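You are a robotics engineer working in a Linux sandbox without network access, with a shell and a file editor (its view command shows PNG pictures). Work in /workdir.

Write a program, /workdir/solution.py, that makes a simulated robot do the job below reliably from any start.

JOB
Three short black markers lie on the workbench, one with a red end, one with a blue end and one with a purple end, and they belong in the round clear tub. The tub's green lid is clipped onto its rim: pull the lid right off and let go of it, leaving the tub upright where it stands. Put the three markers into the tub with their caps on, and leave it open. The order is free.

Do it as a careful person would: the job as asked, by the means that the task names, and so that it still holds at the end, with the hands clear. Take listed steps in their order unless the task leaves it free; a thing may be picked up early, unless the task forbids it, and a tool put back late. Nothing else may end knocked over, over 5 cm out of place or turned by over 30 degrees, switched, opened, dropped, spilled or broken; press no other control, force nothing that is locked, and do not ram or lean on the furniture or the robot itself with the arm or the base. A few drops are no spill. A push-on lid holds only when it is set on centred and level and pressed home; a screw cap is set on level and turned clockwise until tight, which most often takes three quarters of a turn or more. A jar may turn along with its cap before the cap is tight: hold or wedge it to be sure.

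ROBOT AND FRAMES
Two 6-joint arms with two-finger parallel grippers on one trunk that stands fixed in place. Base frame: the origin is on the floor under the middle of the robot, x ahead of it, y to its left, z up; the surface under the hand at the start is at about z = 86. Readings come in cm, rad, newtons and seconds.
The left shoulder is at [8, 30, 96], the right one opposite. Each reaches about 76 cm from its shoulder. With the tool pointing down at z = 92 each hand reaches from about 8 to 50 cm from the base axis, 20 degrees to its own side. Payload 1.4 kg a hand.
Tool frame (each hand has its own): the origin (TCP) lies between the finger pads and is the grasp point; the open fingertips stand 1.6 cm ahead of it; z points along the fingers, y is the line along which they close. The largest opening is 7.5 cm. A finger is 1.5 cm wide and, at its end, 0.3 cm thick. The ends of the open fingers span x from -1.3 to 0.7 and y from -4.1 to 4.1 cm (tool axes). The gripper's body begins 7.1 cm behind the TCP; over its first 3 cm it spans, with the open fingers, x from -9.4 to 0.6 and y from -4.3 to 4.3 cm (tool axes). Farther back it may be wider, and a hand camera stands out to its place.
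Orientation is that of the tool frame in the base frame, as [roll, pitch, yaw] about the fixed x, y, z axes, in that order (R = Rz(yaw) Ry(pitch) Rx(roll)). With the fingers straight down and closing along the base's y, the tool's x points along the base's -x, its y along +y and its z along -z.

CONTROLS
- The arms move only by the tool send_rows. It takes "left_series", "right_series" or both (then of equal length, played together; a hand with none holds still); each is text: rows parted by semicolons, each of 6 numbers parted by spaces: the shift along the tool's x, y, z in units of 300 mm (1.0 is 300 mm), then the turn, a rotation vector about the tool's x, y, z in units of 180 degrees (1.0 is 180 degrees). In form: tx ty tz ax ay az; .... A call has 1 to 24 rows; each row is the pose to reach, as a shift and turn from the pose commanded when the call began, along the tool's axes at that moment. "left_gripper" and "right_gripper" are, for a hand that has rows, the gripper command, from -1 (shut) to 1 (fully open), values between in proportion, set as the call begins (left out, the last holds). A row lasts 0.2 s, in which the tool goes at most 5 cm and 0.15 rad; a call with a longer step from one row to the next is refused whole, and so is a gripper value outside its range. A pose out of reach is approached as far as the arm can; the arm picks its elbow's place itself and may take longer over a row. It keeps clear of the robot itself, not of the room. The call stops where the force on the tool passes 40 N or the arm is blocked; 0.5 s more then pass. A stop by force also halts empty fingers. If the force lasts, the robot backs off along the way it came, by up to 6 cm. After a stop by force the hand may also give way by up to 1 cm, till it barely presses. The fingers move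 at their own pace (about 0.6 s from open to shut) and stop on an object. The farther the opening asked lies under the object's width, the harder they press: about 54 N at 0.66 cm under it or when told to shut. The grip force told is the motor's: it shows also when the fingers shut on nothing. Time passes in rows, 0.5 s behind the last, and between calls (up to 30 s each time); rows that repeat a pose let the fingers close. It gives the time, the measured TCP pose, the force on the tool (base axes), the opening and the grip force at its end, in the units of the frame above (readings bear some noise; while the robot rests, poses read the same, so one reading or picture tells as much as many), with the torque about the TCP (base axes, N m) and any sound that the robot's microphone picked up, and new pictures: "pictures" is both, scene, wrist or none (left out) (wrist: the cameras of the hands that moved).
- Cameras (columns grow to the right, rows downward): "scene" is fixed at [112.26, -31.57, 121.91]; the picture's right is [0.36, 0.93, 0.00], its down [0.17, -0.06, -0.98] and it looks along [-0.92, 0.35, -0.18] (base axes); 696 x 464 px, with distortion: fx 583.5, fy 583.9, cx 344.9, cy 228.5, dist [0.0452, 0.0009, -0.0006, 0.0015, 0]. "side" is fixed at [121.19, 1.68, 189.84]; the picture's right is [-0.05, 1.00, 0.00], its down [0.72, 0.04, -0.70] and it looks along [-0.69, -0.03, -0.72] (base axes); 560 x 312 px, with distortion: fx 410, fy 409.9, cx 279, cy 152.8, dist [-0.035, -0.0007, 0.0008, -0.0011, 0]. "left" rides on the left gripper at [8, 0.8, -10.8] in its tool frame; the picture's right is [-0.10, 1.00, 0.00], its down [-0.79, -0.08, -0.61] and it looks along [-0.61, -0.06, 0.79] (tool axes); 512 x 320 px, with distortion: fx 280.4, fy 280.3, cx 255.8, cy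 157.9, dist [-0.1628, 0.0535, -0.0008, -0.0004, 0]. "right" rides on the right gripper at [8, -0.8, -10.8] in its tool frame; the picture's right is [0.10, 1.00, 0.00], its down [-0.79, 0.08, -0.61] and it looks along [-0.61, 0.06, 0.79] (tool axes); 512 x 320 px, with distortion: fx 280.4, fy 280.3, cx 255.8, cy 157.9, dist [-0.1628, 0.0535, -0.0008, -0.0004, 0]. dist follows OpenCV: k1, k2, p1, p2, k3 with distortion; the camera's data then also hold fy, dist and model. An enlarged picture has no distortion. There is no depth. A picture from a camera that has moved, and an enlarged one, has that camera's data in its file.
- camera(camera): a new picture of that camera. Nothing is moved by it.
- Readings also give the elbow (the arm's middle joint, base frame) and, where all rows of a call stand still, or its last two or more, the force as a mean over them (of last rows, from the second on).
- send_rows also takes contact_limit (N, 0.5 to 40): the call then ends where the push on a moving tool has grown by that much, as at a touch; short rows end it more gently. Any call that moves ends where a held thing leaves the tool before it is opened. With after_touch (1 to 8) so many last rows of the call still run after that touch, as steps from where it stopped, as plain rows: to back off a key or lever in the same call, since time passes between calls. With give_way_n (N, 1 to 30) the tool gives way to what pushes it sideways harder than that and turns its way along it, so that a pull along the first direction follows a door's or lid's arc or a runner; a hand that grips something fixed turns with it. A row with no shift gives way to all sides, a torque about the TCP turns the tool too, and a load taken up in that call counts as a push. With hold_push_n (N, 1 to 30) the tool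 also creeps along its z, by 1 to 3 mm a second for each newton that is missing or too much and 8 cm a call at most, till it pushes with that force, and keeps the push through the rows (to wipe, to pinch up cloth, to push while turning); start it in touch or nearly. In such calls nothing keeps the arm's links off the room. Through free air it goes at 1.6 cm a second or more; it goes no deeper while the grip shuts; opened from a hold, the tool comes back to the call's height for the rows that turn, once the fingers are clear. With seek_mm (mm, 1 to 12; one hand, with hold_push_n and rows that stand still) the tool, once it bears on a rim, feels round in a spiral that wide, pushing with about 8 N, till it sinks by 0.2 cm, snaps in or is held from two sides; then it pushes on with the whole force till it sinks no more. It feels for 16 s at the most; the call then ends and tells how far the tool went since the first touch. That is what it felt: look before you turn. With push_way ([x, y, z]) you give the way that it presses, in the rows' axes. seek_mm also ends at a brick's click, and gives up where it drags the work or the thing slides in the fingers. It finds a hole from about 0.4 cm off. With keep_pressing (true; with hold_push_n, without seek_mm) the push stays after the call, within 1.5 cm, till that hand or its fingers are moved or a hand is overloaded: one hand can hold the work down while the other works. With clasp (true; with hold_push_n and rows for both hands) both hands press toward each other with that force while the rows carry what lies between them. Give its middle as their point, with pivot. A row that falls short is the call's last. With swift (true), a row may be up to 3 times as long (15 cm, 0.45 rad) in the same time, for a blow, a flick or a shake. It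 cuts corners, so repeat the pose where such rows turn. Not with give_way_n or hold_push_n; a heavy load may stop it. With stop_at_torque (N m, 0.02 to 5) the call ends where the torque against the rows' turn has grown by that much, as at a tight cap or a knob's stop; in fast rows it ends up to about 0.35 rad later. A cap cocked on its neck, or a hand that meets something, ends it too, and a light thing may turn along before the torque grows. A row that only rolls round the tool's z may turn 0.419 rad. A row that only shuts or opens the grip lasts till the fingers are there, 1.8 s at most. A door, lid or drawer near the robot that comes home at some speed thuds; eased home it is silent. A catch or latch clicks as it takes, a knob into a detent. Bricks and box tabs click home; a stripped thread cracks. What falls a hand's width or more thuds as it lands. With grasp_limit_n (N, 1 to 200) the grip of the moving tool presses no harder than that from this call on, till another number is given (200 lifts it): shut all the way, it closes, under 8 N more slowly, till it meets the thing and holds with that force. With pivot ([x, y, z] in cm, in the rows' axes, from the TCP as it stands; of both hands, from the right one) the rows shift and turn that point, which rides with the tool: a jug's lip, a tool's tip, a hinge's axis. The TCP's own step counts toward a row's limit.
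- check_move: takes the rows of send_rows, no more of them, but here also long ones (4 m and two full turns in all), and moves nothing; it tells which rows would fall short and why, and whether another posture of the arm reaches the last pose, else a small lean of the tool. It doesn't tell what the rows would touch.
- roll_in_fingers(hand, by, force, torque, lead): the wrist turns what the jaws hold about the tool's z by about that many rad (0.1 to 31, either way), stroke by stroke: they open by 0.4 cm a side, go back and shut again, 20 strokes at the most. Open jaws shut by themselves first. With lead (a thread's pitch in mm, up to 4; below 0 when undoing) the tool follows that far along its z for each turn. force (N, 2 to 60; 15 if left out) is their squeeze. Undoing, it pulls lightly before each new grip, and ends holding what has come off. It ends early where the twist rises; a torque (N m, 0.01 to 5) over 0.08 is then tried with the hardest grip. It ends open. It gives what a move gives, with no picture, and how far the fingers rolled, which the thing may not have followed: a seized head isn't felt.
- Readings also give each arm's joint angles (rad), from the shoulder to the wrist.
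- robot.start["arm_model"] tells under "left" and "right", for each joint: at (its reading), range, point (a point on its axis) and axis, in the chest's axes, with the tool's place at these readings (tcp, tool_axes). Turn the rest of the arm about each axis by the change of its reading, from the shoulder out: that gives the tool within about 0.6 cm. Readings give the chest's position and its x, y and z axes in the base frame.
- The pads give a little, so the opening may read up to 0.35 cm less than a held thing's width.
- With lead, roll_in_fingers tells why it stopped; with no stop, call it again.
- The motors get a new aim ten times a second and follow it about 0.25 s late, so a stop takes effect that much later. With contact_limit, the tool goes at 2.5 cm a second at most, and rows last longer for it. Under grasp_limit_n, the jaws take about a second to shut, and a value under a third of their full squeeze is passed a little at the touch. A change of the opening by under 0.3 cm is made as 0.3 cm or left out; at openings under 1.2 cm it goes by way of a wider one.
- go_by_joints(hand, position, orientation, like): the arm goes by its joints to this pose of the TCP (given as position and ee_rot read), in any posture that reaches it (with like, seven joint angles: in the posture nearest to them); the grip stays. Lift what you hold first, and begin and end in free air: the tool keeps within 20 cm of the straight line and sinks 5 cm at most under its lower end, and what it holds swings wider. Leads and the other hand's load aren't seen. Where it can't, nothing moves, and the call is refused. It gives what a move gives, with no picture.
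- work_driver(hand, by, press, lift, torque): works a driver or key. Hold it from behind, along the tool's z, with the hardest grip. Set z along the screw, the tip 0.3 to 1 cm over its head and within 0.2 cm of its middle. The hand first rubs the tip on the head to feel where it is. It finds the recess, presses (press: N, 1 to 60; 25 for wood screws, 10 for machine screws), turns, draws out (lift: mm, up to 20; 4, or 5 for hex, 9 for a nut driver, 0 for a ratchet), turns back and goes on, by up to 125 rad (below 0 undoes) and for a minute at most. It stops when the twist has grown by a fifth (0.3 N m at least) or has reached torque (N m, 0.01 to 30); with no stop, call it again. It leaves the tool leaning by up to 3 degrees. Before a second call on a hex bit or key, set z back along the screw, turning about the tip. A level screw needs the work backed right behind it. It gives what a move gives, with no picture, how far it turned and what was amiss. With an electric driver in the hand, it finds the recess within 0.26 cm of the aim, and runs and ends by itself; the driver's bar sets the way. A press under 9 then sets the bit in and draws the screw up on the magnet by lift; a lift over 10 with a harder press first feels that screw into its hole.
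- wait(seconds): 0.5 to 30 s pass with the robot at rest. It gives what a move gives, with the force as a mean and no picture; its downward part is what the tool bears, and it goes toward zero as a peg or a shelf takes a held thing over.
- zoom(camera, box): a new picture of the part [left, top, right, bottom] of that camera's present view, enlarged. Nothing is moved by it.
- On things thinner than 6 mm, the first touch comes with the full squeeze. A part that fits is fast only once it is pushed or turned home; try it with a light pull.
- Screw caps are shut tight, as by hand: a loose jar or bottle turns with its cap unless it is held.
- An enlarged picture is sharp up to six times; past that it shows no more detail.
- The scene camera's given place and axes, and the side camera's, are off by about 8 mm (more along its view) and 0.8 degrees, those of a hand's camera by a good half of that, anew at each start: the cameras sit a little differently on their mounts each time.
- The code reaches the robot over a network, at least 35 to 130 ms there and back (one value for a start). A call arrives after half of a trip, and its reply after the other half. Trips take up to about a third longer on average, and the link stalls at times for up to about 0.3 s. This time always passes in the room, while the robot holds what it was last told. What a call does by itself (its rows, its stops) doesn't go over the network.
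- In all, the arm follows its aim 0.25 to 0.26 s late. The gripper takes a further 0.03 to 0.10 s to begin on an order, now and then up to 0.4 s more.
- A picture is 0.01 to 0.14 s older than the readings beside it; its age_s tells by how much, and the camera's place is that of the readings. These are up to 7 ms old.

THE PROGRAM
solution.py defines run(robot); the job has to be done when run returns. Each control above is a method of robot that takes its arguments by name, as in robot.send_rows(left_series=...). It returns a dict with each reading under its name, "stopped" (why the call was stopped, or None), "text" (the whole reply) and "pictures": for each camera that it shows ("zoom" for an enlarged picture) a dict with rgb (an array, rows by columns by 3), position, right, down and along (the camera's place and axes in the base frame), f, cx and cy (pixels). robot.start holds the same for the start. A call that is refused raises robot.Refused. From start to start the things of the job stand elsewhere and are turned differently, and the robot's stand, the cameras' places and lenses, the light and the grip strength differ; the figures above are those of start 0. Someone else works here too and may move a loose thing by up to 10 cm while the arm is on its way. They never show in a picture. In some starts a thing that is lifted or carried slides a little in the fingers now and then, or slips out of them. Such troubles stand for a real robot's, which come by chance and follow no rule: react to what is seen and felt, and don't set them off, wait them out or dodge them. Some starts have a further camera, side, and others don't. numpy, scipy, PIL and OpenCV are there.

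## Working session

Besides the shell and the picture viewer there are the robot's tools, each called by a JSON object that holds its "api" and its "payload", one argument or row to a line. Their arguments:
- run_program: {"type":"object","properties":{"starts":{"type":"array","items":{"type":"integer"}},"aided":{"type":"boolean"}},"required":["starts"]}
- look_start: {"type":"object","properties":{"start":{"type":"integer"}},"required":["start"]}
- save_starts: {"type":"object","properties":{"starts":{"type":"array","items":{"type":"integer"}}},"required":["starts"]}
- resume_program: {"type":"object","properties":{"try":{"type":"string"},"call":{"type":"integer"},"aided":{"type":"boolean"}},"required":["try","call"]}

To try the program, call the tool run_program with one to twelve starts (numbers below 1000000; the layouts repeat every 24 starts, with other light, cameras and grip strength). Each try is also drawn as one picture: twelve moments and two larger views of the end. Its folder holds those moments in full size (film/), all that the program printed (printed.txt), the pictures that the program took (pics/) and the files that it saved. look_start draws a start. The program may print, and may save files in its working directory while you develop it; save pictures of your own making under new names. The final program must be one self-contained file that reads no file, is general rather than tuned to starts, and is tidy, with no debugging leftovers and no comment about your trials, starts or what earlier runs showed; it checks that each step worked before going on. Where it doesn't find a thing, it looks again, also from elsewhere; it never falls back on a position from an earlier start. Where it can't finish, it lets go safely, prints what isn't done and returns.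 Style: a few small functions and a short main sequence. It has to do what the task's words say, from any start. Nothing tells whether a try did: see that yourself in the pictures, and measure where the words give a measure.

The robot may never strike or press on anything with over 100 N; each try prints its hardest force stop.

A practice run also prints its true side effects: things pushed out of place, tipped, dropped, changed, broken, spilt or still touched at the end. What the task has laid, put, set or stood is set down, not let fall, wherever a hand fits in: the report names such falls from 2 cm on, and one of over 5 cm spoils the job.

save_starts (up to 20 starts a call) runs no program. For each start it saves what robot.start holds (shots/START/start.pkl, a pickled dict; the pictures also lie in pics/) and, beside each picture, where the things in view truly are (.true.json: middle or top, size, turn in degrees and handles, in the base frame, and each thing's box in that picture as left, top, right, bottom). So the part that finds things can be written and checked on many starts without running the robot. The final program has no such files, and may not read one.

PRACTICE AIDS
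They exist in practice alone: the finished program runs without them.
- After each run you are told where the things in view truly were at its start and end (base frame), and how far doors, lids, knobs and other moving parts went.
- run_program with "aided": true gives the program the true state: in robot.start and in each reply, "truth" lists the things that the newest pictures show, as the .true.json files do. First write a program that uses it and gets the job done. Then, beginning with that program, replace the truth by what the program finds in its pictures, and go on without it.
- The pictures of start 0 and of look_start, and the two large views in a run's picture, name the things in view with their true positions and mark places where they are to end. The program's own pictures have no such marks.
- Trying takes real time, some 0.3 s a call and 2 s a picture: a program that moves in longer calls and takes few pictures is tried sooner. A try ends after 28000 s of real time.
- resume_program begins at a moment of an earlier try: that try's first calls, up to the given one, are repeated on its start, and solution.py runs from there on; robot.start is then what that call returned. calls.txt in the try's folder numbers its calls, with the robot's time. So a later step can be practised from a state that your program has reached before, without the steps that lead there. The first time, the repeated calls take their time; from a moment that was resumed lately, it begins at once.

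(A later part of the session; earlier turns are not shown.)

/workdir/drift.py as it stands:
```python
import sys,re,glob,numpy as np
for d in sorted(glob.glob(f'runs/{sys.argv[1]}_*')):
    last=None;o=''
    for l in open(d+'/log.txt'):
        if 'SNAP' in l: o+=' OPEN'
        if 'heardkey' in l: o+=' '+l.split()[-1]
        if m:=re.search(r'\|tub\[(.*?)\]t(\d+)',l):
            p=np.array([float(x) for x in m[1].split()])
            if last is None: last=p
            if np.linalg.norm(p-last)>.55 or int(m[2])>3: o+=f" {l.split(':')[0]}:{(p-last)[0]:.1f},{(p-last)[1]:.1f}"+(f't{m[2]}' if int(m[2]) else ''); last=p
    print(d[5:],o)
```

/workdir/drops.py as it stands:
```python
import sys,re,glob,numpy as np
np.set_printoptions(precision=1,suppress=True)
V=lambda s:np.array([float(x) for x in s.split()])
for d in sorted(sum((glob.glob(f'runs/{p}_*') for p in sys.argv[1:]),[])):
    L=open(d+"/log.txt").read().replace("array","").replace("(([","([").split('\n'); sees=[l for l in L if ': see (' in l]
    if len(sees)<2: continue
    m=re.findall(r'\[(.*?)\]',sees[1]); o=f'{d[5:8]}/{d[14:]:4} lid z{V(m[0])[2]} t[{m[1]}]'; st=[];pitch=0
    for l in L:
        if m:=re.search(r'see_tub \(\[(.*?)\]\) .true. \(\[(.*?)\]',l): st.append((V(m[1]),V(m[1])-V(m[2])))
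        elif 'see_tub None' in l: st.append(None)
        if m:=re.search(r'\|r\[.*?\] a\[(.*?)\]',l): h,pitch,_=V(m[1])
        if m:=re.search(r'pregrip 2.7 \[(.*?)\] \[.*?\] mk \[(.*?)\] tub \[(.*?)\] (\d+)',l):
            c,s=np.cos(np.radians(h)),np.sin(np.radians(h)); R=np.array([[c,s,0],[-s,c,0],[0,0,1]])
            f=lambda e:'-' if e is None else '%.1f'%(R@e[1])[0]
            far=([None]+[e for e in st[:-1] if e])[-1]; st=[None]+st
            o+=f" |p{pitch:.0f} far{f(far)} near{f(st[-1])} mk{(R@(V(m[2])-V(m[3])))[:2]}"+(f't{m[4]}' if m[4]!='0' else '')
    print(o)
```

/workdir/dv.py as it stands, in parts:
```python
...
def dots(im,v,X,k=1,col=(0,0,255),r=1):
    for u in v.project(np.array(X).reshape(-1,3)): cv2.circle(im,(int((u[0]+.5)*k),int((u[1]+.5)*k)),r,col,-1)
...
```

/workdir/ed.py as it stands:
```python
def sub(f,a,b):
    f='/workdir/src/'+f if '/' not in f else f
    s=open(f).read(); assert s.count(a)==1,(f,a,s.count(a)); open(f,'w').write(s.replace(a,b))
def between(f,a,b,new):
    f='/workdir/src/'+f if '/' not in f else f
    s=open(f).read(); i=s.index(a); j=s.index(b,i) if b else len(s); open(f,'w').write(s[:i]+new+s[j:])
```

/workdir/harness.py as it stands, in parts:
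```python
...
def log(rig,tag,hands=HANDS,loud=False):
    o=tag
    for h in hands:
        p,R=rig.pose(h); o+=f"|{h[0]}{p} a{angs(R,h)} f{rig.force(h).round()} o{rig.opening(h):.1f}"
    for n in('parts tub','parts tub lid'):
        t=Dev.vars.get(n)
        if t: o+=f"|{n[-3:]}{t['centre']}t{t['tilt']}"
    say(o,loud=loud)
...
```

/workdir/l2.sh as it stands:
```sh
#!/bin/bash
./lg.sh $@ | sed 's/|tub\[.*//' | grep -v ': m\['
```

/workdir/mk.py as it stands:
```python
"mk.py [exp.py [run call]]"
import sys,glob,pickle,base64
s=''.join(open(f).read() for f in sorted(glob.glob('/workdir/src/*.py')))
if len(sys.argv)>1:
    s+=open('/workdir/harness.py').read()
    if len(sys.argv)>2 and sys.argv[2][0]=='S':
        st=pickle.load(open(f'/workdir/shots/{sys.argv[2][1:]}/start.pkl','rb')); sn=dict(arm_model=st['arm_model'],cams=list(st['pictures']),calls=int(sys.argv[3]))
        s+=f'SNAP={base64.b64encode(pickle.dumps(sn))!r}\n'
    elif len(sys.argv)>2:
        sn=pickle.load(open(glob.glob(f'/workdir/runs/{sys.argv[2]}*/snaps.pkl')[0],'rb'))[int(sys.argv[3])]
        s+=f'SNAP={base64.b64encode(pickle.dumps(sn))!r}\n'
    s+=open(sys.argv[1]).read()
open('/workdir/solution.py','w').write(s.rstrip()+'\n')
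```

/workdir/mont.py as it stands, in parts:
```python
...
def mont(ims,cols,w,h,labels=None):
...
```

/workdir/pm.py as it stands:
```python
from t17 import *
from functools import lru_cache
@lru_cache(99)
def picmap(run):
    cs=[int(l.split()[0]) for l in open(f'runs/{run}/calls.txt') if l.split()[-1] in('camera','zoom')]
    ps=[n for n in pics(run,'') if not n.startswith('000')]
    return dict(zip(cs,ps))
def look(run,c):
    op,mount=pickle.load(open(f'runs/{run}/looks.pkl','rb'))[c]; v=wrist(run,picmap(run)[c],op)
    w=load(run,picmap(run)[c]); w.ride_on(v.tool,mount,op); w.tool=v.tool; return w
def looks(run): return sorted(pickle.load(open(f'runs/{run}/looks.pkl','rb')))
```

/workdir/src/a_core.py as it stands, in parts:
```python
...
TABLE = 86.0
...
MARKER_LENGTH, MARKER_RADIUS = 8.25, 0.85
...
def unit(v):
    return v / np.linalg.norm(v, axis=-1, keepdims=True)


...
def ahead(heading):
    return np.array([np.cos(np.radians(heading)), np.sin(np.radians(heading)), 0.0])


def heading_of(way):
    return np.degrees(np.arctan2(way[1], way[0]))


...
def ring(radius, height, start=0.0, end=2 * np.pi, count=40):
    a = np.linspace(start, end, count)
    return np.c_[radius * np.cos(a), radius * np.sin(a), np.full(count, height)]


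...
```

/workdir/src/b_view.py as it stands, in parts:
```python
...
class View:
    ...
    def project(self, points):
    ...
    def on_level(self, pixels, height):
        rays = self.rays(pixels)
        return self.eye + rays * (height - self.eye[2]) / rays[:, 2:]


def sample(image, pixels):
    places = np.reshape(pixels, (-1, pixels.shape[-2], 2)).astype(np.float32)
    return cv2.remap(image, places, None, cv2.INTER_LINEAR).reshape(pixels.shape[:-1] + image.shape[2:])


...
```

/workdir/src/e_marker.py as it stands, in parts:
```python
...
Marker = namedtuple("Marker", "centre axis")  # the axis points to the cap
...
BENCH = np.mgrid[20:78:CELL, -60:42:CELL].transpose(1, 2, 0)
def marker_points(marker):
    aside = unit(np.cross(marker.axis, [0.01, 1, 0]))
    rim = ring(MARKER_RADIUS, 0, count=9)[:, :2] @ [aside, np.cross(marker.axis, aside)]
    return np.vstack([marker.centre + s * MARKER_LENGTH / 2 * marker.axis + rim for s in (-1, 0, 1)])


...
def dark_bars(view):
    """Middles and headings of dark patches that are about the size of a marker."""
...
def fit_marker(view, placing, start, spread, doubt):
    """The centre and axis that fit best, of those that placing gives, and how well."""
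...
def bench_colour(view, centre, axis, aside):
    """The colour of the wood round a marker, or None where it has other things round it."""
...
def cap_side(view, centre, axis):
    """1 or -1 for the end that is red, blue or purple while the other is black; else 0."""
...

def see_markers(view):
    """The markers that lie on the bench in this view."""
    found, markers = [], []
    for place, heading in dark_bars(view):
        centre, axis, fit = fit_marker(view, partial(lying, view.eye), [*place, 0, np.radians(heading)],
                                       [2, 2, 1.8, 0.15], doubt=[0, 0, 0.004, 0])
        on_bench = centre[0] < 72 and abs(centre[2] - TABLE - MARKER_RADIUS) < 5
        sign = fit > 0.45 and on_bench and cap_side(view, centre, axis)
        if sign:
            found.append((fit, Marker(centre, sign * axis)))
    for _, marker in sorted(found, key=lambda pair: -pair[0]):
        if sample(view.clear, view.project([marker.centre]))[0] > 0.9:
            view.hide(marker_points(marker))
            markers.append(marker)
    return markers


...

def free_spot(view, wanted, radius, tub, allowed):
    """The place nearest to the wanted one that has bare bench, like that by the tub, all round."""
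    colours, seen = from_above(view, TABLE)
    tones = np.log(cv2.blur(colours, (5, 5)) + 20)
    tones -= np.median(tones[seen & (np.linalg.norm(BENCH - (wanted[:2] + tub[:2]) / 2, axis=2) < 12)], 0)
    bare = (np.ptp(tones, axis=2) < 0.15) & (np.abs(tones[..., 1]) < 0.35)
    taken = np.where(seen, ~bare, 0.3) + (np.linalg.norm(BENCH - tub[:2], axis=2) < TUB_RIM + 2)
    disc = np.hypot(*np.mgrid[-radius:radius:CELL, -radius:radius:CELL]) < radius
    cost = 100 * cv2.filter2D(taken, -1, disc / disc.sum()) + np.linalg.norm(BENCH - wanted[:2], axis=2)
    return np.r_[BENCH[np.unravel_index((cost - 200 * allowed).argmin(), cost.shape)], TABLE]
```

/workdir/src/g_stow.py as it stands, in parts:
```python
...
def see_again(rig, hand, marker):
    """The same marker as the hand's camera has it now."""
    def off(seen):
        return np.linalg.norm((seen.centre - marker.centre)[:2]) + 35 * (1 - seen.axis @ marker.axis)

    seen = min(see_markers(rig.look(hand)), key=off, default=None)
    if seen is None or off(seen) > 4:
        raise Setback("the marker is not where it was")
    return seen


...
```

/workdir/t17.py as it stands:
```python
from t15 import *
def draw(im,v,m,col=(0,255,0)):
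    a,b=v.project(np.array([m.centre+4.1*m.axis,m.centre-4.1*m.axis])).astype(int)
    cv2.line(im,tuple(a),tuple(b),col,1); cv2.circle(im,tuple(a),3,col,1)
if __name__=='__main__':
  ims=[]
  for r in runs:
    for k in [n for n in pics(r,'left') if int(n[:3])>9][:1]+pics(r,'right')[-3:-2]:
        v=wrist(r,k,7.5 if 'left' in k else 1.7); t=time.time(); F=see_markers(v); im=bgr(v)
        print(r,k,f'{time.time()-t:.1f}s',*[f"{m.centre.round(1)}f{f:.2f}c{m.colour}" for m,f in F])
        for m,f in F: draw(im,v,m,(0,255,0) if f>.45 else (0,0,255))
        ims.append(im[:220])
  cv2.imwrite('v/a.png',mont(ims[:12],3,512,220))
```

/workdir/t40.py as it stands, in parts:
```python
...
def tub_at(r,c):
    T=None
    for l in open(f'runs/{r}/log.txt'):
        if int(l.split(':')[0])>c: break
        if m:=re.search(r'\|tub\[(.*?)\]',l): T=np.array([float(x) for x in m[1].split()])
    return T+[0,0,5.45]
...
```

{"api": "run_program", "payload": {
  "starts": [260,27,152,30,33,41],
  "aided": true
}}

```text
start 260: the program ran to its end; ended at 349 s after 187 calls; force stops 0; side effects: none; picture: runs/041_start260/film.png
truly, at the start (base frame, cm): parts tub middle [61.4, -14.6, 91.5], turned -20.0 degrees; mini marker middle [52.3, -5.0, 86.9], turned -90.0 degrees; mini marker middle [58.3, 1.0, 86.9], turned -90.0 degrees; mini marker middle [52.3, 8.0, 86.9], turned -90.0 degrees; marker cap middle [49.3, 8.0, 86.9], turned -90.0 degrees; marker cap middle [49.3, -5.0, 86.9], turned -90.0 degrees; parts tub lid middle [61.4, -14.6, 96.7], turned -20.0 degrees; thick printed peg middle [70.5, -34.5, 87.5], turned -90.0 degrees; printed peg middle [72.0, -29.5, 87.5], turned -90.0 degrees; marker cap middle [55.3, 1.0, 86.9], turned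 -90.0 degrees; printed hook middle [73.1, -41.6, 86.4], turned -140.0 degrees; index card middle [73.0, -16.5, 86.1], turned -94.0 degrees; model gear middle [77.5, 19.2, 86.3], turned -84.0 degrees; printed roller middle [77.8, 36.4, 89.5], turned -90.0 degrees; model kit runner middle [76.0, 16.0, 86.3], turned -84.0 degrees; model wheel middle [74.7, 13.3, 86.3], turned -84.0 degrees
truly, at the end (base frame, cm): parts tub middle [62.2, -14.2, 91.5], turned -17.0 degrees; mini marker middle [62.2, -12.7, 87.2], turned -78.0 degrees; mini marker middle [62.5, -14.1, 88.2], turned -88.0 degrees; mini marker middle [62.5, -15.5, 87.3], turned 90.0 degrees; marker cap middle [59.6, -14.4, 88.7], turned -88.0 degrees; marker cap middle [59.5, -15.5, 87.3], turned 90.0 degrees; marker cap middle [59.3, -13.3, 87.2], turned -78.0 degrees; parts tub lid middle [60.7, -48.8, 86.5], turned -32.0 degrees; thick printed peg middle [70.5, -34.5, 87.5], turned -90.0 degrees; printed peg middle [72.0, -29.5, 87.5], turned -90.0 degrees
truly, parts that move: bent steel tab turns from -20 (shut) to 70 (open) degrees: 40 at the start, 40 to 40 on the way, 40 at the end
186: done

start 27: the program ran to its end; ended at 512 s after 284 calls; force stops 0; side effects: none; picture: runs/041_start27/film.png
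truly, at the start (base frame, cm): parts tub middle [59.6, -9.5, 91.5], turned -7.0 degrees; mini marker middle [52.3, 0.0, 86.9], turned -90.0 degrees; mini marker middle [58.3, 6.0, 86.9], turned -90.0 degrees; mini marker middle [52.3, 13.0, 86.9], turned -90.0 degrees; marker cap middle [49.3, 13.0, 86.9], turned -90.0 degrees; marker cap middle [55.3, 6.0, 86.9], turned -90.0 degrees; parts tub lid middle [59.6, -9.5, 96.7], turned -7.0 degrees; thick printed peg middle [70.5, -29.5, 87.5], turned -90.0 degrees; marker cap middle [49.3, 0.0, 86.9], turned -90.0 degrees; printed peg middle [72.0, -24.5, 87.5], turned -90.0 degrees; printed hook middle [73.1, -36.6, 86.4], turned -140.0 degrees; model kit runner middle [76.0, 21.0, 86.3], turned -84.0 degrees; model wheel middle [74.7, 18.3, 86.3], turned -84.0 degrees; model gear middle [77.5, 24.2, 86.3], turned -84.0 degrees; index card middle [73.0, -11.5, 86.1], turned -94.0 degrees; printed roller middle [77.8, 41.4, 89.5], turned -90.0 degrees
truly, at the end (base frame, cm): parts tub middle [60.2, -8.9, 91.5], turned -6.0 degrees; mini marker middle [59.9, -7.5, 87.2], turned 114.0 degrees; mini marker middle [61.0, -8.6, 88.1], turned 94.0 degrees; mini marker middle [61.0, -10.2, 87.2], turned -73.0 degrees; parts tub lid middle [51.6, -38.6, 86.5], turned -33.0 degrees; marker cap middle [58.1, -11.1, 87.2], turned -73.0 degrees; marker cap middle [58.2, -9.7, 88.4], turned 95.0 degrees; marker cap middle [57.2, -8.7, 87.2], turned 114.0 degrees; thick printed peg middle [70.5, -29.5, 87.5], turned -90.0 degrees; printed peg middle [72.0, -24.5, 87.5], turned -90.0 degrees
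truly, parts that move: bench scale tare button slides from 0 (shut) to 2 (open) mm: -0 at the start, -0 to -0 on the way, -0 at the end; bent steel tab turns from -20 (shut) to 70 (open) degrees: 40 at the start, 40 to 40 on the way, 40 at the end
151: setback: the marker is not where it was
283: done

start 152: the program ran to its end; ended at 332 s after 188 calls; force stops 0; side effects: none; picture: runs/041_start152/film.png
truly, at the start (base frame, cm): parts tub middle [52.9, -16.5, 91.5], turned 172.0 degrees; mini marker middle [47.3, 0.0, 86.9], turned -90.0 degrees; mini marker middle [53.3, 6.0, 86.9], turned -90.0 degrees; mini marker middle [47.3, 13.0, 86.9], turned -90.0 degrees; marker cap middle [44.3, 13.0, 86.9], turned -90.0 degrees; parts tub lid middle [52.9, -16.5, 96.7], turned 172.0 degrees; thick printed peg middle [65.5, -29.5, 87.5], turned -90.0 degrees; marker cap middle [50.3, 6.0, 86.9], turned -90.0 degrees; printed peg middle [67.0, -24.5, 87.5], turned -90.0 degrees; printed hook middle [68.1, -36.6, 86.4], turned -140.0 degrees; marker cap middle [44.3, 0.0, 86.9], turned -90.0 degrees; model kit runner middle [71.0, 21.0, 86.3], turned -84.0 degrees; index card middle [68.0, -11.5, 86.1], turned -94.0 degrees; printed hook middle [75.1, -27.9, 86.4], turned -65.0 degrees; printed test cube middle [76.0, -38.5, 87.0], turned -75.0 degrees; index card middle [68.5, 3.5, 86.1], turned -87.0 degrees
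truly, at the end (base frame, cm): parts tub middle [53.6, -15.6, 91.5], turned 173.0 degrees; mini marker middle [53.8, -14.3, 87.2], turned -87.0 degrees; mini marker middle [54.2, -16.4, 87.2], turned -81.0 degrees; mini marker middle [54.1, -15.2, 88.9], turned -107.0 degrees; parts tub lid middle [47.7, -40.7, 86.5], turned 150.0 degrees; marker cap middle [51.3, -16.9, 87.2], turned -81.0 degrees; marker cap middle [51.2, -14.3, 88.9], turned -107.0 degrees; marker cap middle [50.9, -14.5, 87.2], turned -87.0 degrees; thick printed peg middle [65.5, -29.5, 87.5], turned -90.0 degrees; printed peg middle [67.0, -24.5, 87.5], turned -90.0 degrees; printed hook middle [68.1, -36.6, 86.4], turned -140.0 degrees; bent steel tab middle [72.2, 37.0, 88.7], turned to 40.0 degrees (shut -20.0, open 70.0)
truly, parts that move: bent steel tab turns from -20 (shut) to 70 (open) degrees: 40 at the start, 40 to 40 on the way, 40 at the end; bench scale tare button slides from 0 (shut) to 2 (open) mm: -0 at the start, -0 to -0 on the way, -0 at the end
187: done

start 30: the program ran to its end; ended at 315 s after 177 calls; force stops 0; side effects: none; picture: runs/041_start30/film.png
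truly, at the start (base frame, cm): parts tub middle [47.8, -9.0, 91.5], turned 95.0 degrees; mini marker middle [42.3, 0.0, 86.9], turned -90.0 degrees; mini marker middle [48.3, 6.0, 86.9], turned -90.0 degrees; mini marker middle [42.3, 13.0, 86.9], turned -90.0 degrees; marker cap middle [39.3, 13.0, 86.9], turned -90.0 degrees; thick printed peg middle [60.5, -29.5, 87.5], turned -90.0 degrees; printed peg middle [62.0, -24.5, 87.5], turned -90.0 degrees; parts tub lid middle [47.8, -9.0, 96.7], turned 95.0 degrees; printed hook middle [63.1, -36.6, 86.4], turned -140.0 degrees; marker cap middle [45.3, 6.0, 86.9], turned -90.0 degrees; model gear middle [67.5, 24.2, 86.3], turned -84.0 degrees; model kit runner middle [66.0, 21.0, 86.3], turned -84.0 degrees; model wheel middle [64.7, 18.3, 86.3], turned -84.0 degrees; index card middle [63.0, -11.5, 86.1], turned -94.0 degrees; marker cap middle [39.3, 0.0, 86.9], turned -90.0 degrees; printed roller middle [67.8, 41.4, 89.5], turned -90.0 degrees
truly, at the end (base frame, cm): parts tub middle [48.4, -7.9, 91.5], turned 97.0 degrees; mini marker middle [48.4, -8.1, 88.7], turned -57.0 degrees; mini marker middle [49.4, -8.7, 87.2], turned -58.0 degrees; mini marker middle [48.5, -6.9, 87.3], turned -58.0 degrees; parts tub lid middle [44.4, -27.5, 86.5], turned 77.0 degrees; marker cap middle [45.9, -9.7, 88.7], turned -57.0 degrees; marker cap middle [46.8, -10.3, 87.2], turned -58.0 degrees; marker cap middle [46.0, -8.5, 87.3], turned -58.0 degrees; thick printed peg middle [60.5, -29.5, 87.5], turned -90.0 degrees; printed peg middle [62.0, -24.5, 87.5], turned -90.0 degrees; printed hook middle [63.1, -36.6, 86.4], turned -140.0 degrees; split pin middle [66.0, 41.4, 89.6], turned -90.0 degrees; bent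 steel tab middle [67.2, 37.0, 88.7], turned to 40.0 degrees (shut -20.0, open 70.0); printed roller middle [67.8, 41.4, 89.5], turned -90.0 degrees; model kit runner middle [66.0, 21.0, 86.3], turned -84.0 degrees; model gear middle [67.5, 24.2, 86.3], turned -84.0 degrees
truly, parts that move: slotted bracket slides from -5 (shut) to 5 (open) mm: 0 at the start, 0 to 0 on the way, 0 at the end; bent steel tab turns from -20 (shut) to 70 (open) degrees: 40 at the start, 40 to 40 on the way, 40 at the end
176: done

start 33: the program ran to its end; ended at 341 s after 180 calls; force stops 0; side effects: none; picture: runs/041_start33/film.png
truly, at the start (base frame, cm): parts tub middle [48.7, -8.3, 91.5], turned 53.0 degrees; mini marker middle [47.3, 5.0, 86.9], turned -90.0 degrees; mini marker middle [53.3, 11.0, 86.9], turned -90.0 degrees; mini marker middle [47.3, 18.0, 86.9], turned -90.0 degrees; marker cap middle [44.3, 18.0, 86.9], turned -90.0 degrees; marker cap middle [50.3, 11.0, 86.9], turned -90.0 degrees; parts tub lid middle [48.7, -8.3, 96.7], turned 53.0 degrees; marker cap middle [44.3, 5.0, 86.9], turned -90.0 degrees; thick printed peg middle [65.5, -24.5, 87.5], turned -90.0 degrees; printed hook middle [68.1, -31.6, 86.4], turned -140.0 degrees; printed peg middle [67.0, -19.5, 87.5], turned -90.0 degrees; model wheel middle [69.7, 23.3, 86.3], turned -84.0 degrees; model kit runner middle [71.0, 26.0, 86.3], turned -84.0 degrees; index card middle [68.5, 8.5, 86.1], turned -87.0 degrees; printed test cube middle [76.0, -33.5, 87.0], turned -75.0 degrees; printed hook middle [75.1, -22.9, 86.4], turned -65.0 degrees
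truly, at the end (base frame, cm): parts tub middle [49.0, -7.3, 91.5], turned 54.0 degrees; mini marker middle [49.4, -7.8, 87.2], turned -62.0 degrees; mini marker middle [48.7, -5.9, 87.2], turned 119.0 degrees; mini marker middle [49.1, -6.9, 88.6], turned -61.0 degrees; parts tub lid middle [44.4, -27.4, 86.5], turned 35.0 degrees; marker cap middle [46.4, -8.3, 88.7], turned -61.0 degrees; marker cap middle [46.8, -9.2, 87.2], turned -62.0 degrees; marker cap middle [46.0, -7.3, 87.2], turned 119.0 degrees; thick printed peg middle [65.5, -24.5, 87.5], turned -90.0 degrees; printed hook middle [68.1, -31.6, 86.4], turned -140.0 degrees; printed peg middle [67.0, -19.5, 87.5], turned -90.0 degrees; model wheel middle [69.7, 23.3, 86.3], turned -84.0 degrees; model kit runner middle [71.0, 26.0, 86.3], turned -84.0 degrees; model gear middle [72.5, 29.2, 86.3], turned -84.0 degrees; bent steel tab middle [72.2, 42.0, 88.7], turned to 40.0 degrees (shut -20.0, open 70.0)
truly, parts that move: bent steel tab turns from -20 (shut) to 70 (open) degrees: 40 at the start, 40 to 40 on the way, 40 at the end; bench scale tare button slides from 0 (shut) to 2 (open) mm: -0 at the start, -0 to -0 on the way, -0 at the end
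179: done

start 41: the program ran to its end; ended at 400 s after 233 calls; force stops 0; side effects: none; picture: runs/041_start41/film.png
truly, at the start (base frame, cm): parts tub middle [54.0, -22.3, 91.5], turned 69.0 degrees; mini marker middle [47.3, 0.0, 86.9], turned -90.0 degrees; mini marker middle [53.3, 6.0, 86.9], turned -90.0 degrees; mini marker middle [47.3, 13.0, 86.9], turned -90.0 degrees; marker cap middle [44.3, 13.0, 86.9], turned -90.0 degrees; parts tub lid middle [54.0, -22.3, 96.7], turned 69.0 degrees; marker cap middle [50.3, 6.0, 86.9], turned -90.0 degrees; marker cap middle [44.3, 0.0, 86.9], turned -90.0 degrees; model kit runner middle [71.0, 21.0, 86.3], turned -84.0 degrees; model wheel middle [69.7, 18.3, 86.3], turned -84.0 degrees; thick printed peg middle [65.5, -29.5, 87.5], turned -90.0 degrees; printed peg middle [67.0, -24.5, 87.5], turned -90.0 degrees; printed hook middle [68.1, -36.6, 86.4], turned -140.0 degrees; index card middle [68.5, 3.5, 86.1], turned -87.0 degrees; index card middle [68.0, -11.5, 86.1], turned -94.0 degrees
truly, at the end (base frame, cm): parts tub middle [55.1, -21.3, 91.5], turned 71.0 degrees; mini marker middle [55.7, -22.5, 87.3], turned -80.0 degrees; mini marker middle [55.1, -19.8, 87.2], turned -73.0 degrees; mini marker middle [55.7, -21.1, 88.2], turned -76.0 degrees; parts tub lid middle [44.7, -49.2, 86.5], turned 53.0 degrees; marker cap middle [52.8, -21.8, 88.5], turned -76.0 degrees; marker cap middle [52.7, -23.1, 87.3], turned -80.0 degrees; marker cap middle [52.2, -20.7, 87.2], turned -73.0 degrees; thick printed peg middle [65.5, -29.5, 87.5], turned -90.0 degrees; printed peg middle [67.0, -24.5, 87.5], turned -90.0 degrees; printed hook middle [68.1, -36.6,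 86.4], turned -140.0 degrees; bent steel tab middle [72.2, 37.0, 88.7], turned to 40.0 degrees (shut -20.0, open 70.0); model kit runner middle [71.0, 21.0, 86.3], turned -84.0 degrees; model gear middle [72.5, 24.2, 86.3], turned -84.0 degrees; model wheel middle [69.7, 18.3, 86.3], turned -84.0 degrees; printed roller middle [72.8, 41.4, 89.5], turned -90.0 degrees
truly, parts that move: bent steel tab turns from -20 (shut) to 70 (open) degrees: 40 at the start, 40 to 40 on the way, 40 at the end; bench scale tare button slides from 0 (shut) to 2 (open) mm: -0 at the start, -0 to -0 on the way, -0 at the end
232: done
```

```bash
cd /workdir && python drift.py 041; python drops.py 041; cat lg.sh; ./l2.sh 041_start27 95 160 | cut -c1-220
```

```text
041_start152  25:0.4,0.4 'pop' 50:0.5,-0.3 63:0.6,0.8 OPEN 'thud' 174:-0.8,0.0
041_start260  'pop' 67:0.7,0.5 OPEN 'thud'
041_start27  'pop' 69:0.6,0.5 OPEN 'thud' 'thud'
041_start30  'pop' 57:0.4,0.6 OPEN
041_start33  'pop' 60:0.3,1.0 OPEN
041_start41  'pop' 119:0.8,0.7 OPEN
041/152  lid z97.2 t[-3 -1] |p54 far1.4 near0.9 mk[0.4 0.1] |p54 far1.5 near0.4 mk[-0.5 -0.2] |p59 far1.5 near0.6 mk[-0.5 -0.2]
041/260  lid z96.7 t[-1 -1] |p45 far0.1 near0.2 mk[-0.1  0.2] |p45 far0.1 near0.9 mk[0.8 0.2] |p45 far0.0 near0.4 mk[-0.1  0.5]
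041/27   lid z96.9 t[-2 2] |p39 far1.9 near3.5 mk[ 1.1 -1.1] |p39 far2.1 near3.9 mk[ 0.9 -1.3] |p42 far2.0 near1.1 mk[ 0.5 -0.1]
041/30   lid z96.1 t[1 1] |p63 far0.2 near0.4 mk[ 0.  -0.1] |p63 far0.3 near0.3 mk[ 0.1 -0.2] |p63 far0.4 near0.4 mk[ 0.3 -0.1]
041/33   lid z95.8 t[1 3] |p63 far1.0 near0.2 mk[-0.3 -0.2] |p60 far0.8 near0.2 mk[ 0.2 -0.1] |p60 far0.9 near0.2 mk[ 0.4 -0.3]
041/41   lid z95.6 t[2 2] |p60 far0.2 near0.7 mk[ 0.8 -0.3] |p60 far0.1 near0.7 mk[ 0.7 -0.2] |p60 far0.2 near0.5 mk[ 0.6 -0.1]
#!/bin/bash
# lg.sh run_start [from [to]]
grep -v -e SNAP -e heardkey /workdir/runs/$1/log.txt | sed 's/array//g;s/np.float64//g;s/((/(/g' | awk -F: -v a=${2:-0} -v b=${3:-9999} '$1>=a && $1<=b' | cut -c1-${W:-170}
97: pregrip 0 [51.8 0.9 88.4] [2 3 6] mk [52.3 0 86.9] tub [60.2 -9 91.5] 0
98: grip right 1.61 13.2
102: see_held ([0.8 -0 0.7]) 56)
102: see_tub ([62.2 -9 97.2]) 'true' ([60.2 -9 97 ]))
104: see_held ([0.8 -0 0.8]) 58)
104: see_tub ([63.5 -7.9 97 ]) 'true' ([60.2 -9 97 ]))
108: pregrip 2.7 [61.2 -9.4 98.1] [5 1 2] mk [61.6 -9.7 96.4] tub [60.2 -9 91.5] 0
109: grip right 2.7 0.1
112: see_tub ([62.3 -8.8 97.1]) 'true' ([60.2 -9 97 ]))
114: see_markers [([53.1 12.9 88.1]) 1 ([52.3 13 86.9]))]
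114: choose_grasp ([53.1 12.9 88.1]) ('left' -1 64 0 0))
116: free_spot [51.2 4.2 86 ]
120: see_markers [([52 13.2 87.2]) 2 ([52.3 13 86.9]))]
122: see_markers [([51.9 13 86.9]) 2 ([52.3 13 86.9]))]
129: pregrip 0 [52.4 13.1 87.8] [-5 1 5] mk [52.3 13 86.9] tub [60.2 -9 91.5] 0
130: grip left 1.64 10.0
138: pregrip 3.8 [52.1 4.1 88 ] [6 -5 3] mk [51.9 4.4 86.9] tub [60.2 -9 91.5] 0
139: grip left 3.84 0.1
141: OOR left an: row 5 (row 5: joint 4 at its end (1 is at the shoulder); short by 0.3 cm and 0.0 rad)
144: see_tub ([61.9 -8.7 97.2]) 'true' ([60.2 -9 97 ]))
146: see_markers [([54.2 4.9 86.7]) -2 ([51.9 4.2 86.9]))]
146: choose_grasp ([54.2 4.9 86.7]) ('right' -1 52 10 0))
149: see_markers [([50.8 4.7 88.2]) -3 ([51.9 4.2 86.9]))]
151: see_markers []
151: setback: the marker is not where it was
154: see_tub ([62.4 -9.1 97.1]) 'true' ([60.2 -9 97 ]))
156: see_markers [([54.1 4.9 86.7]) -1 ([51.9 4.2 86.9]))]
159: see_markers [([52.6 5.3 86.5]) -2 ([51.9 4.2 86.9])) ([60.7 7 85 ]) -3 ([58.3 6.3 86.9]))]
159: choose_grasp ([52.6 5.3 86.5]) ('right' -1 56 20 0))
```

```bash
cd /workdir && cat sv.py | head -30; cat t40.py; cat t39.py; python sv.py 041_start27 149,151,102,104
```

```text
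# sv.py run c1,c2 [run c..] : show the hand pictures of log calls
from pm import *
ims=[];lab=[]
for r,cs in zip(sys.argv[1::2],sys.argv[2::2]):
    for c in cs.split(','): ims.append(bgr(load(r,picmap(r)[int(c)]))); lab.append(f'{r[4:]} {c}')
cv2.imwrite('v/a.png',mont(ims,3,500,312,lab))
from pm import *
import re,os
def tub_at(r,c):
    T=None
    for l in open(f'runs/{r}/log.txt'):
        if int(l.split(':')[0])>c: break
        if m:=re.search(r'\|tub\[(.*?)\]',l): T=np.array([float(x) for x in m[1].split()])
    return T+[0,0,5.45]
def raw(view,guess,radius):
    coarse, fine = tub_score(view, 4), tub_score(view, 2.5)
    doubt=lambda trials: 0.15 * (trials[:, 2] - guess[2]) ** 2 + 10 * (trials[:, 3:] ** 2).sum(1)
    shifts = np.mgrid[-radius:radius:0.5, -radius:radius:0.5].reshape(2, -1).T
    trials = np.r_[guess, 0, 0] + np.pad(shifts, ((0, 0), (0, 3)))
    best, spread = trials[coarse(trials).argmax()], np.array([0.5, 0.5, 0.3, 0.03, 0.03])
    for score, scale in ((coarse, 1), (fine, 0.5)):
        best = climb(lambda trials: score(trials) - doubt(trials), best, scale * spread, 200, 8)
    return best,sample(view.clear, view.project(tub_edges(view.eye, best[None]))).mean(),fine(best[None])[0]
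if __name__=='__main__':
    ims=[];lab=[]
    for r,cs in zip(sys.argv[1::2],sys.argv[2::2]):
        for c in map(int,cs.split(',')):
            v=look(r,c); T=tub_at(r,c); b,sh,s=raw(v,T+[0,0,float(os.environ.get('DZ',0))],13); print(c,b[:3]-T,np.degrees(b[3:]),round(sh,2),round(s,2))
            im=bgr(v,2); dots(im,v,tub_edges(v.eye,b[None])[:,:,::2],2); ims.append(im[:400,130:890]); lab.append(f'{r[4:]} {c}')
    cv2.imwrite('v/a.png',mont(ims,2,760,400,lab))
from pm import *
ims=[];lab=[]
for r,cs in zip(sys.argv[1::2],sys.argv[2::2]):
    for c in cs.split(','):
        v=look(r,int(c)); im=bgr(v,2); print(r,c,'eye',v.eye)
        for place,h in list(dark_bars(v))[:3]:
            fits=[fit_marker(v,partial(lying,v.eye),[*place,z,np.radians(h)],[.8,.8,.7,.1]) for z in(-1,1.2,2.5)]
            print('  ',place,h,*[f'{f[0].round(1)} {heading_of(f[1]):.0f} {f[2]:.2f} c{cap_side(v,*f[:2])}|' for f in fits])
            dots(im,v,[np.r_[place,86.85]],2,(255,255,0),3)
            for f,col in zip(fits,((0,0,255),(0,255,0),(255,0,0))): dots(im,v,marker_points(Marker(*f[:2])),2,col)
        ims.append(im[20:400,260:760]); lab.append(f'{r[4:]} {c}')
cv2.imwrite('v/a.png',mont(ims,3,500,380,lab))
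```

View /workdir/v/a.png

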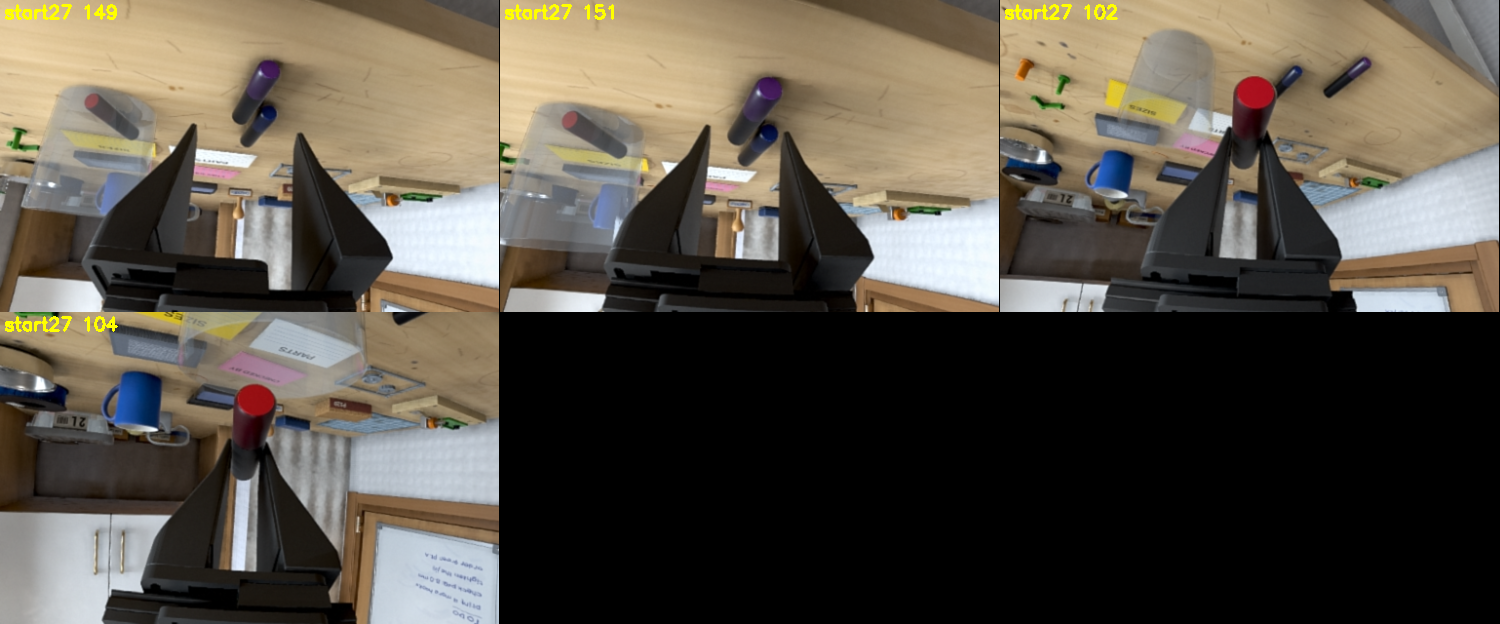

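```bash
cd /workdir && cat pm.py | head -40; cat > t39.py <<'EOF'
from pm import *
ims=[];lab=[]
for r,cs in zip(sys.argv[1::2],sys.argv[2::2]):
    for c in cs.split(','):
        v=look(r,int(c)); im=bgr(v,2); print(r,c,'eye',v.eye)
        for (place,h),col in zip(list(dark_bars(v))[:3],((0,0,255),(0,255,0),(255,0,0))):
            f=fit_marker(v,partial(lying,v.eye),[*place,0,np.radians(h)],[2,2,1.8,.15],[0,0,.004,0])
            aside = unit(np.cross(f[1], v.eye - f[0]))
            print('  ',place,h,f'{f[0].round(1)} {heading_of(f[1]):.0f} {f[2]:.2f} c{cap_side(v,*f[:2])}', bench_colour(v,f[0],f[1],aside))
            dots(im,v,[np.r_[place,86.85]],2,(255,255,0),3)
            dots(im,v,marker_points(Marker(*f[:2])),2,col)
        ims.append(im[20:400,260:760]); lab.append(f'{r[4:]} {c}')
cv2.imwrite('v/a.png',mont(ims,3,500,380,lab))
EOF
python t39.py 041_start27 149,151 040_start76 146
```

```text
from t17 import *
from functools import lru_cache
@lru_cache(99)
def picmap(run):
    cs=[int(l.split()[0]) for l in open(f'runs/{run}/calls.txt') if l.split()[-1] in('camera','zoom')]
    ps=[n for n in pics(run,'') if not n.startswith('000')]
    return dict(zip(cs,ps))
def look(run,c):
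    op,mount=pickle.load(open(f'runs/{run}/looks.pkl','rb'))[c]; v=wrist(run,picmap(run)[c],op)
    w=load(run,picmap(run)[c]); w.ride_on(v.tool,mount,op); w.tool=v.tool; return w
def looks(run): return sorted(pickle.load(open(f'runs/{run}/looks.pkl','rb')))
041_start27 149 eye [32.22  0.94 97.68]
   [65.5   7.75] 0 [57.   6.6 88.5] -0 0.67 c0 None
   [51.5  5.5] 0 [50.8  4.7 88.2] -3 0.57 c-1 [163.42 140.55 108.5 ]
   [41.25 13.25] 90 [40.7  9.9 85.5] 112 0.59 c0 [159.   138.44 105.  ]
041_start27 151 eye [34.38  1.49 95.06]
   [66.5  7.5] 0 [56.9  6.5 88.3] -1 0.66 c0 None
   [41.25 10.25] 90 [41.9  6.8 85. ] 111 0.59 c0 [154.13 133.75 101.12]
   [51.   5.5] 0 [52.6  6.5 86.7] 16 0.52 c0 None
040_start76 146 eye [39.95 -5.25 96.06]
   [57.75  8.5 ] 30 [58.4  9.  86.6] 13 0.43 c0 [169.2  147.99 117.62]
   [75.75 -2.25] 0 [86.3 -1.6 84.1] 1 0.28 c0 [188.29 166.01  88.9 ]
   [69.75 22.75] 110 [75.  27.4 85.3] 128 0.22 c0 [163.81 144.69 113.67]
```

View /workdir/v/a.png

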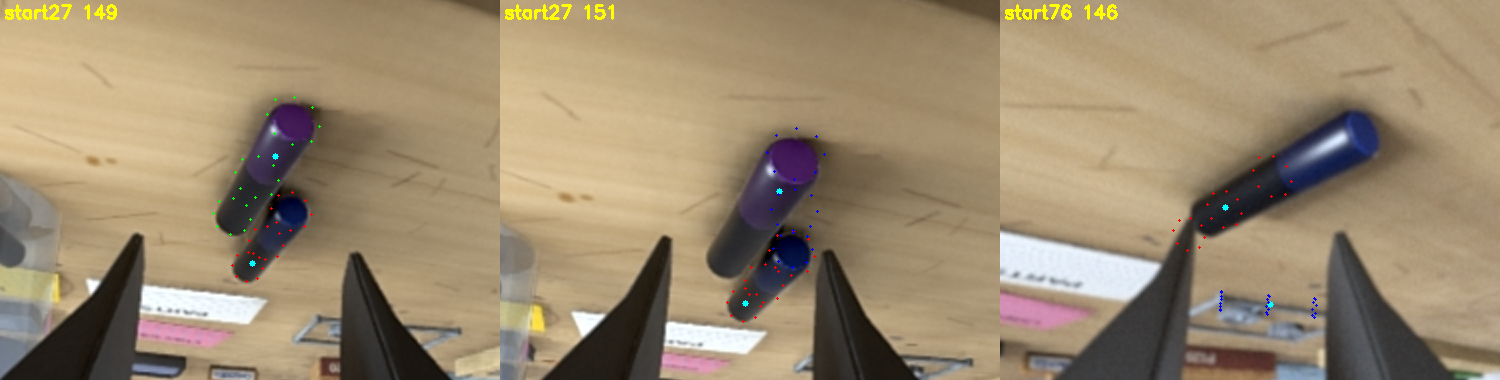

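```bash
cd /workdir && cat ed.py && python - <<'EOF'
from ed import sub
sub('e_marker.py','''def see_markers(view):
    """The markers that lie on the bench in this view."""
    found, markers = [], []
    for place, heading in dark_bars(view):
''','''def see_markers(view, expected=()):
    """The markers that lie on the bench in this view; some may be expected from an earlier one."""
    found, markers = [], []
    seeds = [(view.on_level(view.project(m.centre), TABLE + MARKER_RADIUS)[0, :2], heading_of(m.axis))
             for m in expected]
    for place, heading in itertools.chain(seeds, dark_bars(view)):
''')
sub('g_stow.py','see_markers(rig.look(hand)), key=off','see_markers(rig.look(hand), [marker]), key=off')
EOF
python mk.py; head -20 t17.py; cat > t43.py <<'EOF'
from pm import *
for r,c,m in (('041_start27',151,Marker(np.array([50.8,4.7,88.2]),-ahead(-3))),('041_start27',149,Marker(np.array([54.2,4.9,86.7]),-ahead(-2)))):
    print(see_markers(look(r,c),[m]))
EOF
python t43.py; ./l2.sh 040_start76 140 147 | cut -c1-200
```

```text
def sub(f,a,b):
    f='/workdir/src/'+f if '/' not in f else f
    s=open(f).read(); assert s.count(a)==1,(f,a,s.count(a)); open(f,'w').write(s.replace(a,b))
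def between(f,a,b,new):
    f='/workdir/src/'+f if '/' not in f else f
    s=open(f).read(); i=s.index(a); j=s.index(b,i) if b else len(s); open(f,'w').write(s[:i]+new+s[j:])
from t15 import *
def draw(im,v,m,col=(0,255,0)):
    a,b=v.project(np.array([m.centre+4.1*m.axis,m.centre-4.1*m.axis])).astype(int)
    cv2.line(im,tuple(a),tuple(b),col,1); cv2.circle(im,tuple(a),3,col,1)
if __name__=='__main__':
  ims=[]
  for r in runs:
    for k in [n for n in pics(r,'left') if int(n[:3])>9][:1]+pics(r,'right')[-3:-2]:
        v=wrist(r,k,7.5 if 'left' in k else 1.7); t=time.time(); F=see_markers(v); im=bgr(v)
        print(r,k,f'{time.time()-t:.1f}s',*[f"{m.centre.round(1)}f{f:.2f}c{m.colour}" for m,f in F])
        for m,f in F: draw(im,v,m,(0,255,0) if f>.45 else (0,0,255))
        ims.append(im[:220])
  cv2.imwrite('v/a.png',mont(ims[:12],3,512,220))
[]
[Marker(centre=array([51.01,  4.71, 88.21]), axis=array([-1.  ,  0.04,  0.  ]))]
141: see_markers [([53.6 8.2 87.4]) 7 ([53.3 6 86.9]))]
141: choose_grasp ([53.6 8.2 87.4]) ('right' -1 52 30 0))
144: see_markers [([52.2 6.4 88.4]) 7 ([53.3 6 86.9]))]
146: see_markers []
146: setback: the marker is not where it was
```

```bash
cd /workdir && cat > t43.py <<'EOF'
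from pm import *
for r,c,m in (('041_start27',151,Marker(np.array([50.8,4.7,88.2]),-ahead(-3))),('040_start76',146,Marker(np.array([52.2,6.4,88.4]),-ahead(7)))):
    v=look(r,c); print(see_markers(v,[m])); v=look(r,c)
    p=v.on_level(v.project(m.centre), TABLE + MARKER_RADIUS)[0, :2]
    f=fit_marker(v,partial(lying,v.eye),[*p,0,np.radians(heading_of(m.axis))],[2,2,1.8,.15],[0,0,.004,0]); print(p,f)
    centre,axis=f[:2]; aside = unit(np.cross(axis, v.eye - centre))
    c, s, _ = ring(1, 0, count=33)[1:].T
    pixels = v.project(centre + np.outer((9 * c).clip(-5.8, 5.8), axis)+ np.outer((4 * s).clip(-2.2, 2.2), aside))
    colours = sample(v.rgb, pixels)[sample(v.clear, pixels) > 0.9]
    r, g, b = np.log(colours + 20).T
    print((r-b).round(2),(g-np.median(g)).round(2),((r - b > 0.12) & (np.abs(g - np.median(g)) < 0.5)).mean())
    pixels = v.project(centre + np.linspace(-3.7, 3.7, 24)[:, None, None] * axis + np.outer([-0.45, 0, 0.45], aside)); print(sample(v.clear, pixels).mean(),cap_side(v,centre,axis))
EOF
python t43.py
```

```text
[]
[54.03  5.33] (array([59.63,  7.32, 87.22]), array([-1.  , -0.02,  0.  ]), np.float32(0.6058595))
[ 0.31  0.33  0.33  0.33  0.33  0.33  0.33  0.2  -0.01  0.2   0.36  0.32  0.32  0.26 -0.04 -0.06 -0.06 -0.03 -0.15 -0.19 -0.18 -0.18 -0.17  0.28  0.16] [ 0.85  0.84  0.78  0.79  0.77  0.77  0.81  0.6  -0.12 -0.02  0.69  0.82  0.82  0.63 -0.16 -0.2  -0.27 -0.27 -0.24 -0.2  -0.14 -0.14 -0.29  0.   -0.41] 0.12
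1.0 0
[Marker(centre=array([52.51,  6.33, 88.03]), axis=array([-0.99, -0.13,  0.  ]))]
[54.68  8.76] (array([52.51,  6.33, 88.03]), array([-0.99, -0.13,  0.  ]), np.float32(0.6564473))
[0.33 0.33 0.31 0.31 0.34 0.32 0.29 0.29 0.3  0.33 0.34 0.34 0.34 0.33 0.27 0.31 0.33 0.33 0.31 0.31 0.33 0.34 0.3  0.34 0.3  0.31 0.31 0.33 0.3  0.31] [-0.12 -0.1  -0.05 -0.05 -0.1  -0.06 -0.01  0.06  0.07 -0.02 -0.04 -0.05 -0.05 -0.    0.12  0.06  0.07  0.07  0.04  0.02 -0.   -0.   -0.01  0.    0.05  0.03  0.03  0.03  0.07  0.03] 1.0
1.0 1
```

```bash
cd /workdir && python - <<'EOF'
from ed import sub,between
between('e_marker.py','    seeds = [(view.on_level','        on_bench =','''    seeds = [(view.on_level(view.project(m.centre), TABLE + MARKER_RADIUS)[0, :2], heading_of(m.axis), 0.6)
             for m in expected] + [(*bar, 2) for bar in dark_bars(view)]
    for place, heading, off in seeds:
        centre, axis, fit = fit_marker(view, partial(lying, view.eye), [*place, 0, np.radians(heading)],
                                       [off, off, 1.8, 0.15], doubt=[0, 0, 0.004, 0])
''')
EOF
python mk.py; sed -i 's/\[2,2,1.8,.15\]/[.6,.6,1.8,.15]/' t43.py; python t43.py
```

```text
[Marker(centre=array([52.4 ,  5.04, 87.08]), axis=array([-1.  ,  0.05,  0.  ]))]
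[54.03  5.33] (array([52.4 ,  5.04, 87.08]), array([-1.  ,  0.05,  0.  ]), np.float32(0.48833317))
[ 0.39  0.37  0.35  0.35  0.36  0.34  0.33 -0.8  -1.28 -0.43 -0.36 -0.25 -0.25  0.18  0.   -0.03  0.32  0.37  0.34  0.34  0.33  0.36  0.33  0.34  0.35  0.34  0.36  0.34  0.34  0.36  0.34  0.34] [-0.11 -0.13 -0.06 -0.06 -0.09 -0.05 -0.14 -1.38 -1.21 -0.77 -0.63 -0.56 -0.56 -0.51 -0.53 -0.75  0.05  0.26  0.36  0.36  0.37  0.34  0.38  0.35  0.31  0.29  0.2   0.25  0.25  0.24  0.21  0.1 ] 0.71875
1.0 1
[Marker(centre=array([52.52,  6.34, 88.02]), axis=array([-0.99, -0.13,  0.  ]))]
[54.68  8.76] (array([52.52,  6.34, 88.02]), array([-0.99, -0.13,  0.  ]), np.float32(0.6562586))
[0.33 0.33 0.31 0.31 0.34 0.32 0.29 0.29 0.3  0.33 0.34 0.34 0.34 0.33 0.27 0.31 0.33 0.33 0.31 0.31 0.33 0.34 0.3  0.34 0.3  0.31 0.31 0.33 0.3  0.3 ] [-0.13 -0.1  -0.05 -0.05 -0.1  -0.06 -0.01  0.06  0.07 -0.02 -0.04 -0.05 -0.05 -0.    0.12  0.06  0.07  0.07  0.04  0.02 -0.   -0.   -0.01  0.    0.05  0.03  0.03  0.03  0.06  0.03] 1.0
1.0 1
```

```bash
cd /workdir && cat > t44.py <<'EOF'
from pm import *
import re,glob,inspect
from t40 import tub_at
src=open('src/e_marker.py').read(); src=src[src.index('def free_spot'):]
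g=dict(globals()); exec(src.replace('100 * cv2','300 * cv2').replace('200 * allowed','600 * allowed'),g); fs3=g['free_spot']
ims=[];lab=[]
for d in sorted(glob.glob('runs/04[01]_*')):
    r=d[5:]; L=open(d+'/log.txt').read().split('\n'); opened=False
    for l in L:
        if 'SNAP' in l: opened=True
        if m:=re.match(r'(\d+): +free_spot \[(.*?)\]',l):
            c=int(m[1]); v=look(r,c); tub=tub_at(r,c); was=np.array([float(x) for x in m[2].split()])
            if opened:
                sh=np.array([[8,30],[8,-30]]); farther=np.max([np.linalg.norm(BENCH-s,axis=2) for s in sh],0)
                m0=float(re.search(r'see_markers.*?\]\)\) *-?\d+ \(\[(.*?) ',open(d+'/log.txt').read().replace('array',''))[1]) if 0 else None
                xs=[float(x) for x in re.findall(r'mk \[([\d.]+) ',open(d+'/log.txt').read())]; front=min(xs[0]+.5,tub[0])
                a=(np.array([max(46,front),max(tub[1]+14,-2)]),6,tub,(farther<58)&(BENCH[...,0]>min(front,54)-2))
            else: a=(tub-[3,18,0],8,tub,True)
            s1,s3=free_spot(v,*a),fs3(v,*a); print(r,c,opened,was[:2],s1[:2],s3[:2])
            if np.linalg.norm(s1-s3)>1.5:
                im=bgr(v); dots(im,v,s1+ring(a[1],0),1,(0,0,255)); dots(im,v,s3+ring(a[1],0),1,(0,255,0)); ims.append(im); lab.append(f'{r[4:]} {c}')
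cv2.imwrite('v/a.png',mont(ims[:12],3,500,312,lab[:12]))
EOF
python t44.py
```

```text
040_start214 17 False [ 47.2 -53.2] [ 47. -53.] [ 47.   -53.75]
040_start235 17 False [ 39.5 -26.8] [ 39.5 -27. ] [ 39.75 -27.  ]
040_start235 147 True [46.   6.8] [46.   6.5] [46.   6.5]
040_start260 17 False [ 60.5 -49.2] [ 60.5  -49.75] [ 60.5  -50.25]
040_start279 17 False [ 52.8 -41.5] [ 52.75 -41.5 ] [ 52.75 -42.5 ]
040_start279 79 True [51.5  3.5] [51.25  3.75] [51.25  3.75]
040_start279 146 True [50.2  5.5] [51.25  5.75] [51.25  8.5 ]
040_start279 216 True [50.2  4.2] [51.25  5.  ] [51.25  8.5 ]
040_start50 17 False [ 42.8 -42.8] [ 41.75 -43.5 ] [ 40.25 -44.75]
040_start76 17 False [ 44.8 -42.5] [ 44.75 -43.25] [ 46.   -50.25]
041_start152 17 False [ 47.  -40.8] [ 47.   -40.75] [ 47.  -41.5]
041_start260 17 False [ 60.8 -49.2] [ 60.75 -49.5 ] [ 60.75 -50.25]
041_start27 17 False [ 52.5 -38.5] [ 51.25 -38.  ] [ 51.75 -39.  ]
041_start27 116 True [51.2  4.2] [51.25  4.25] [51.   4.5]
041_start27 202 True [51.  5.] [51.  5.] [51.    5.25]
041_start30 17 False [ 44.8 -27.2] [ 44.75 -27.  ] [ 41.25 -27.75]
041_start33 17 False [ 44.8 -26.8] [ 45.  -26.5] [ 44.   -31.75]
041_start41 17 False [ 45.2 -48.5] [ 45.75 -49.  ] [ 45.5 -49.5]
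```

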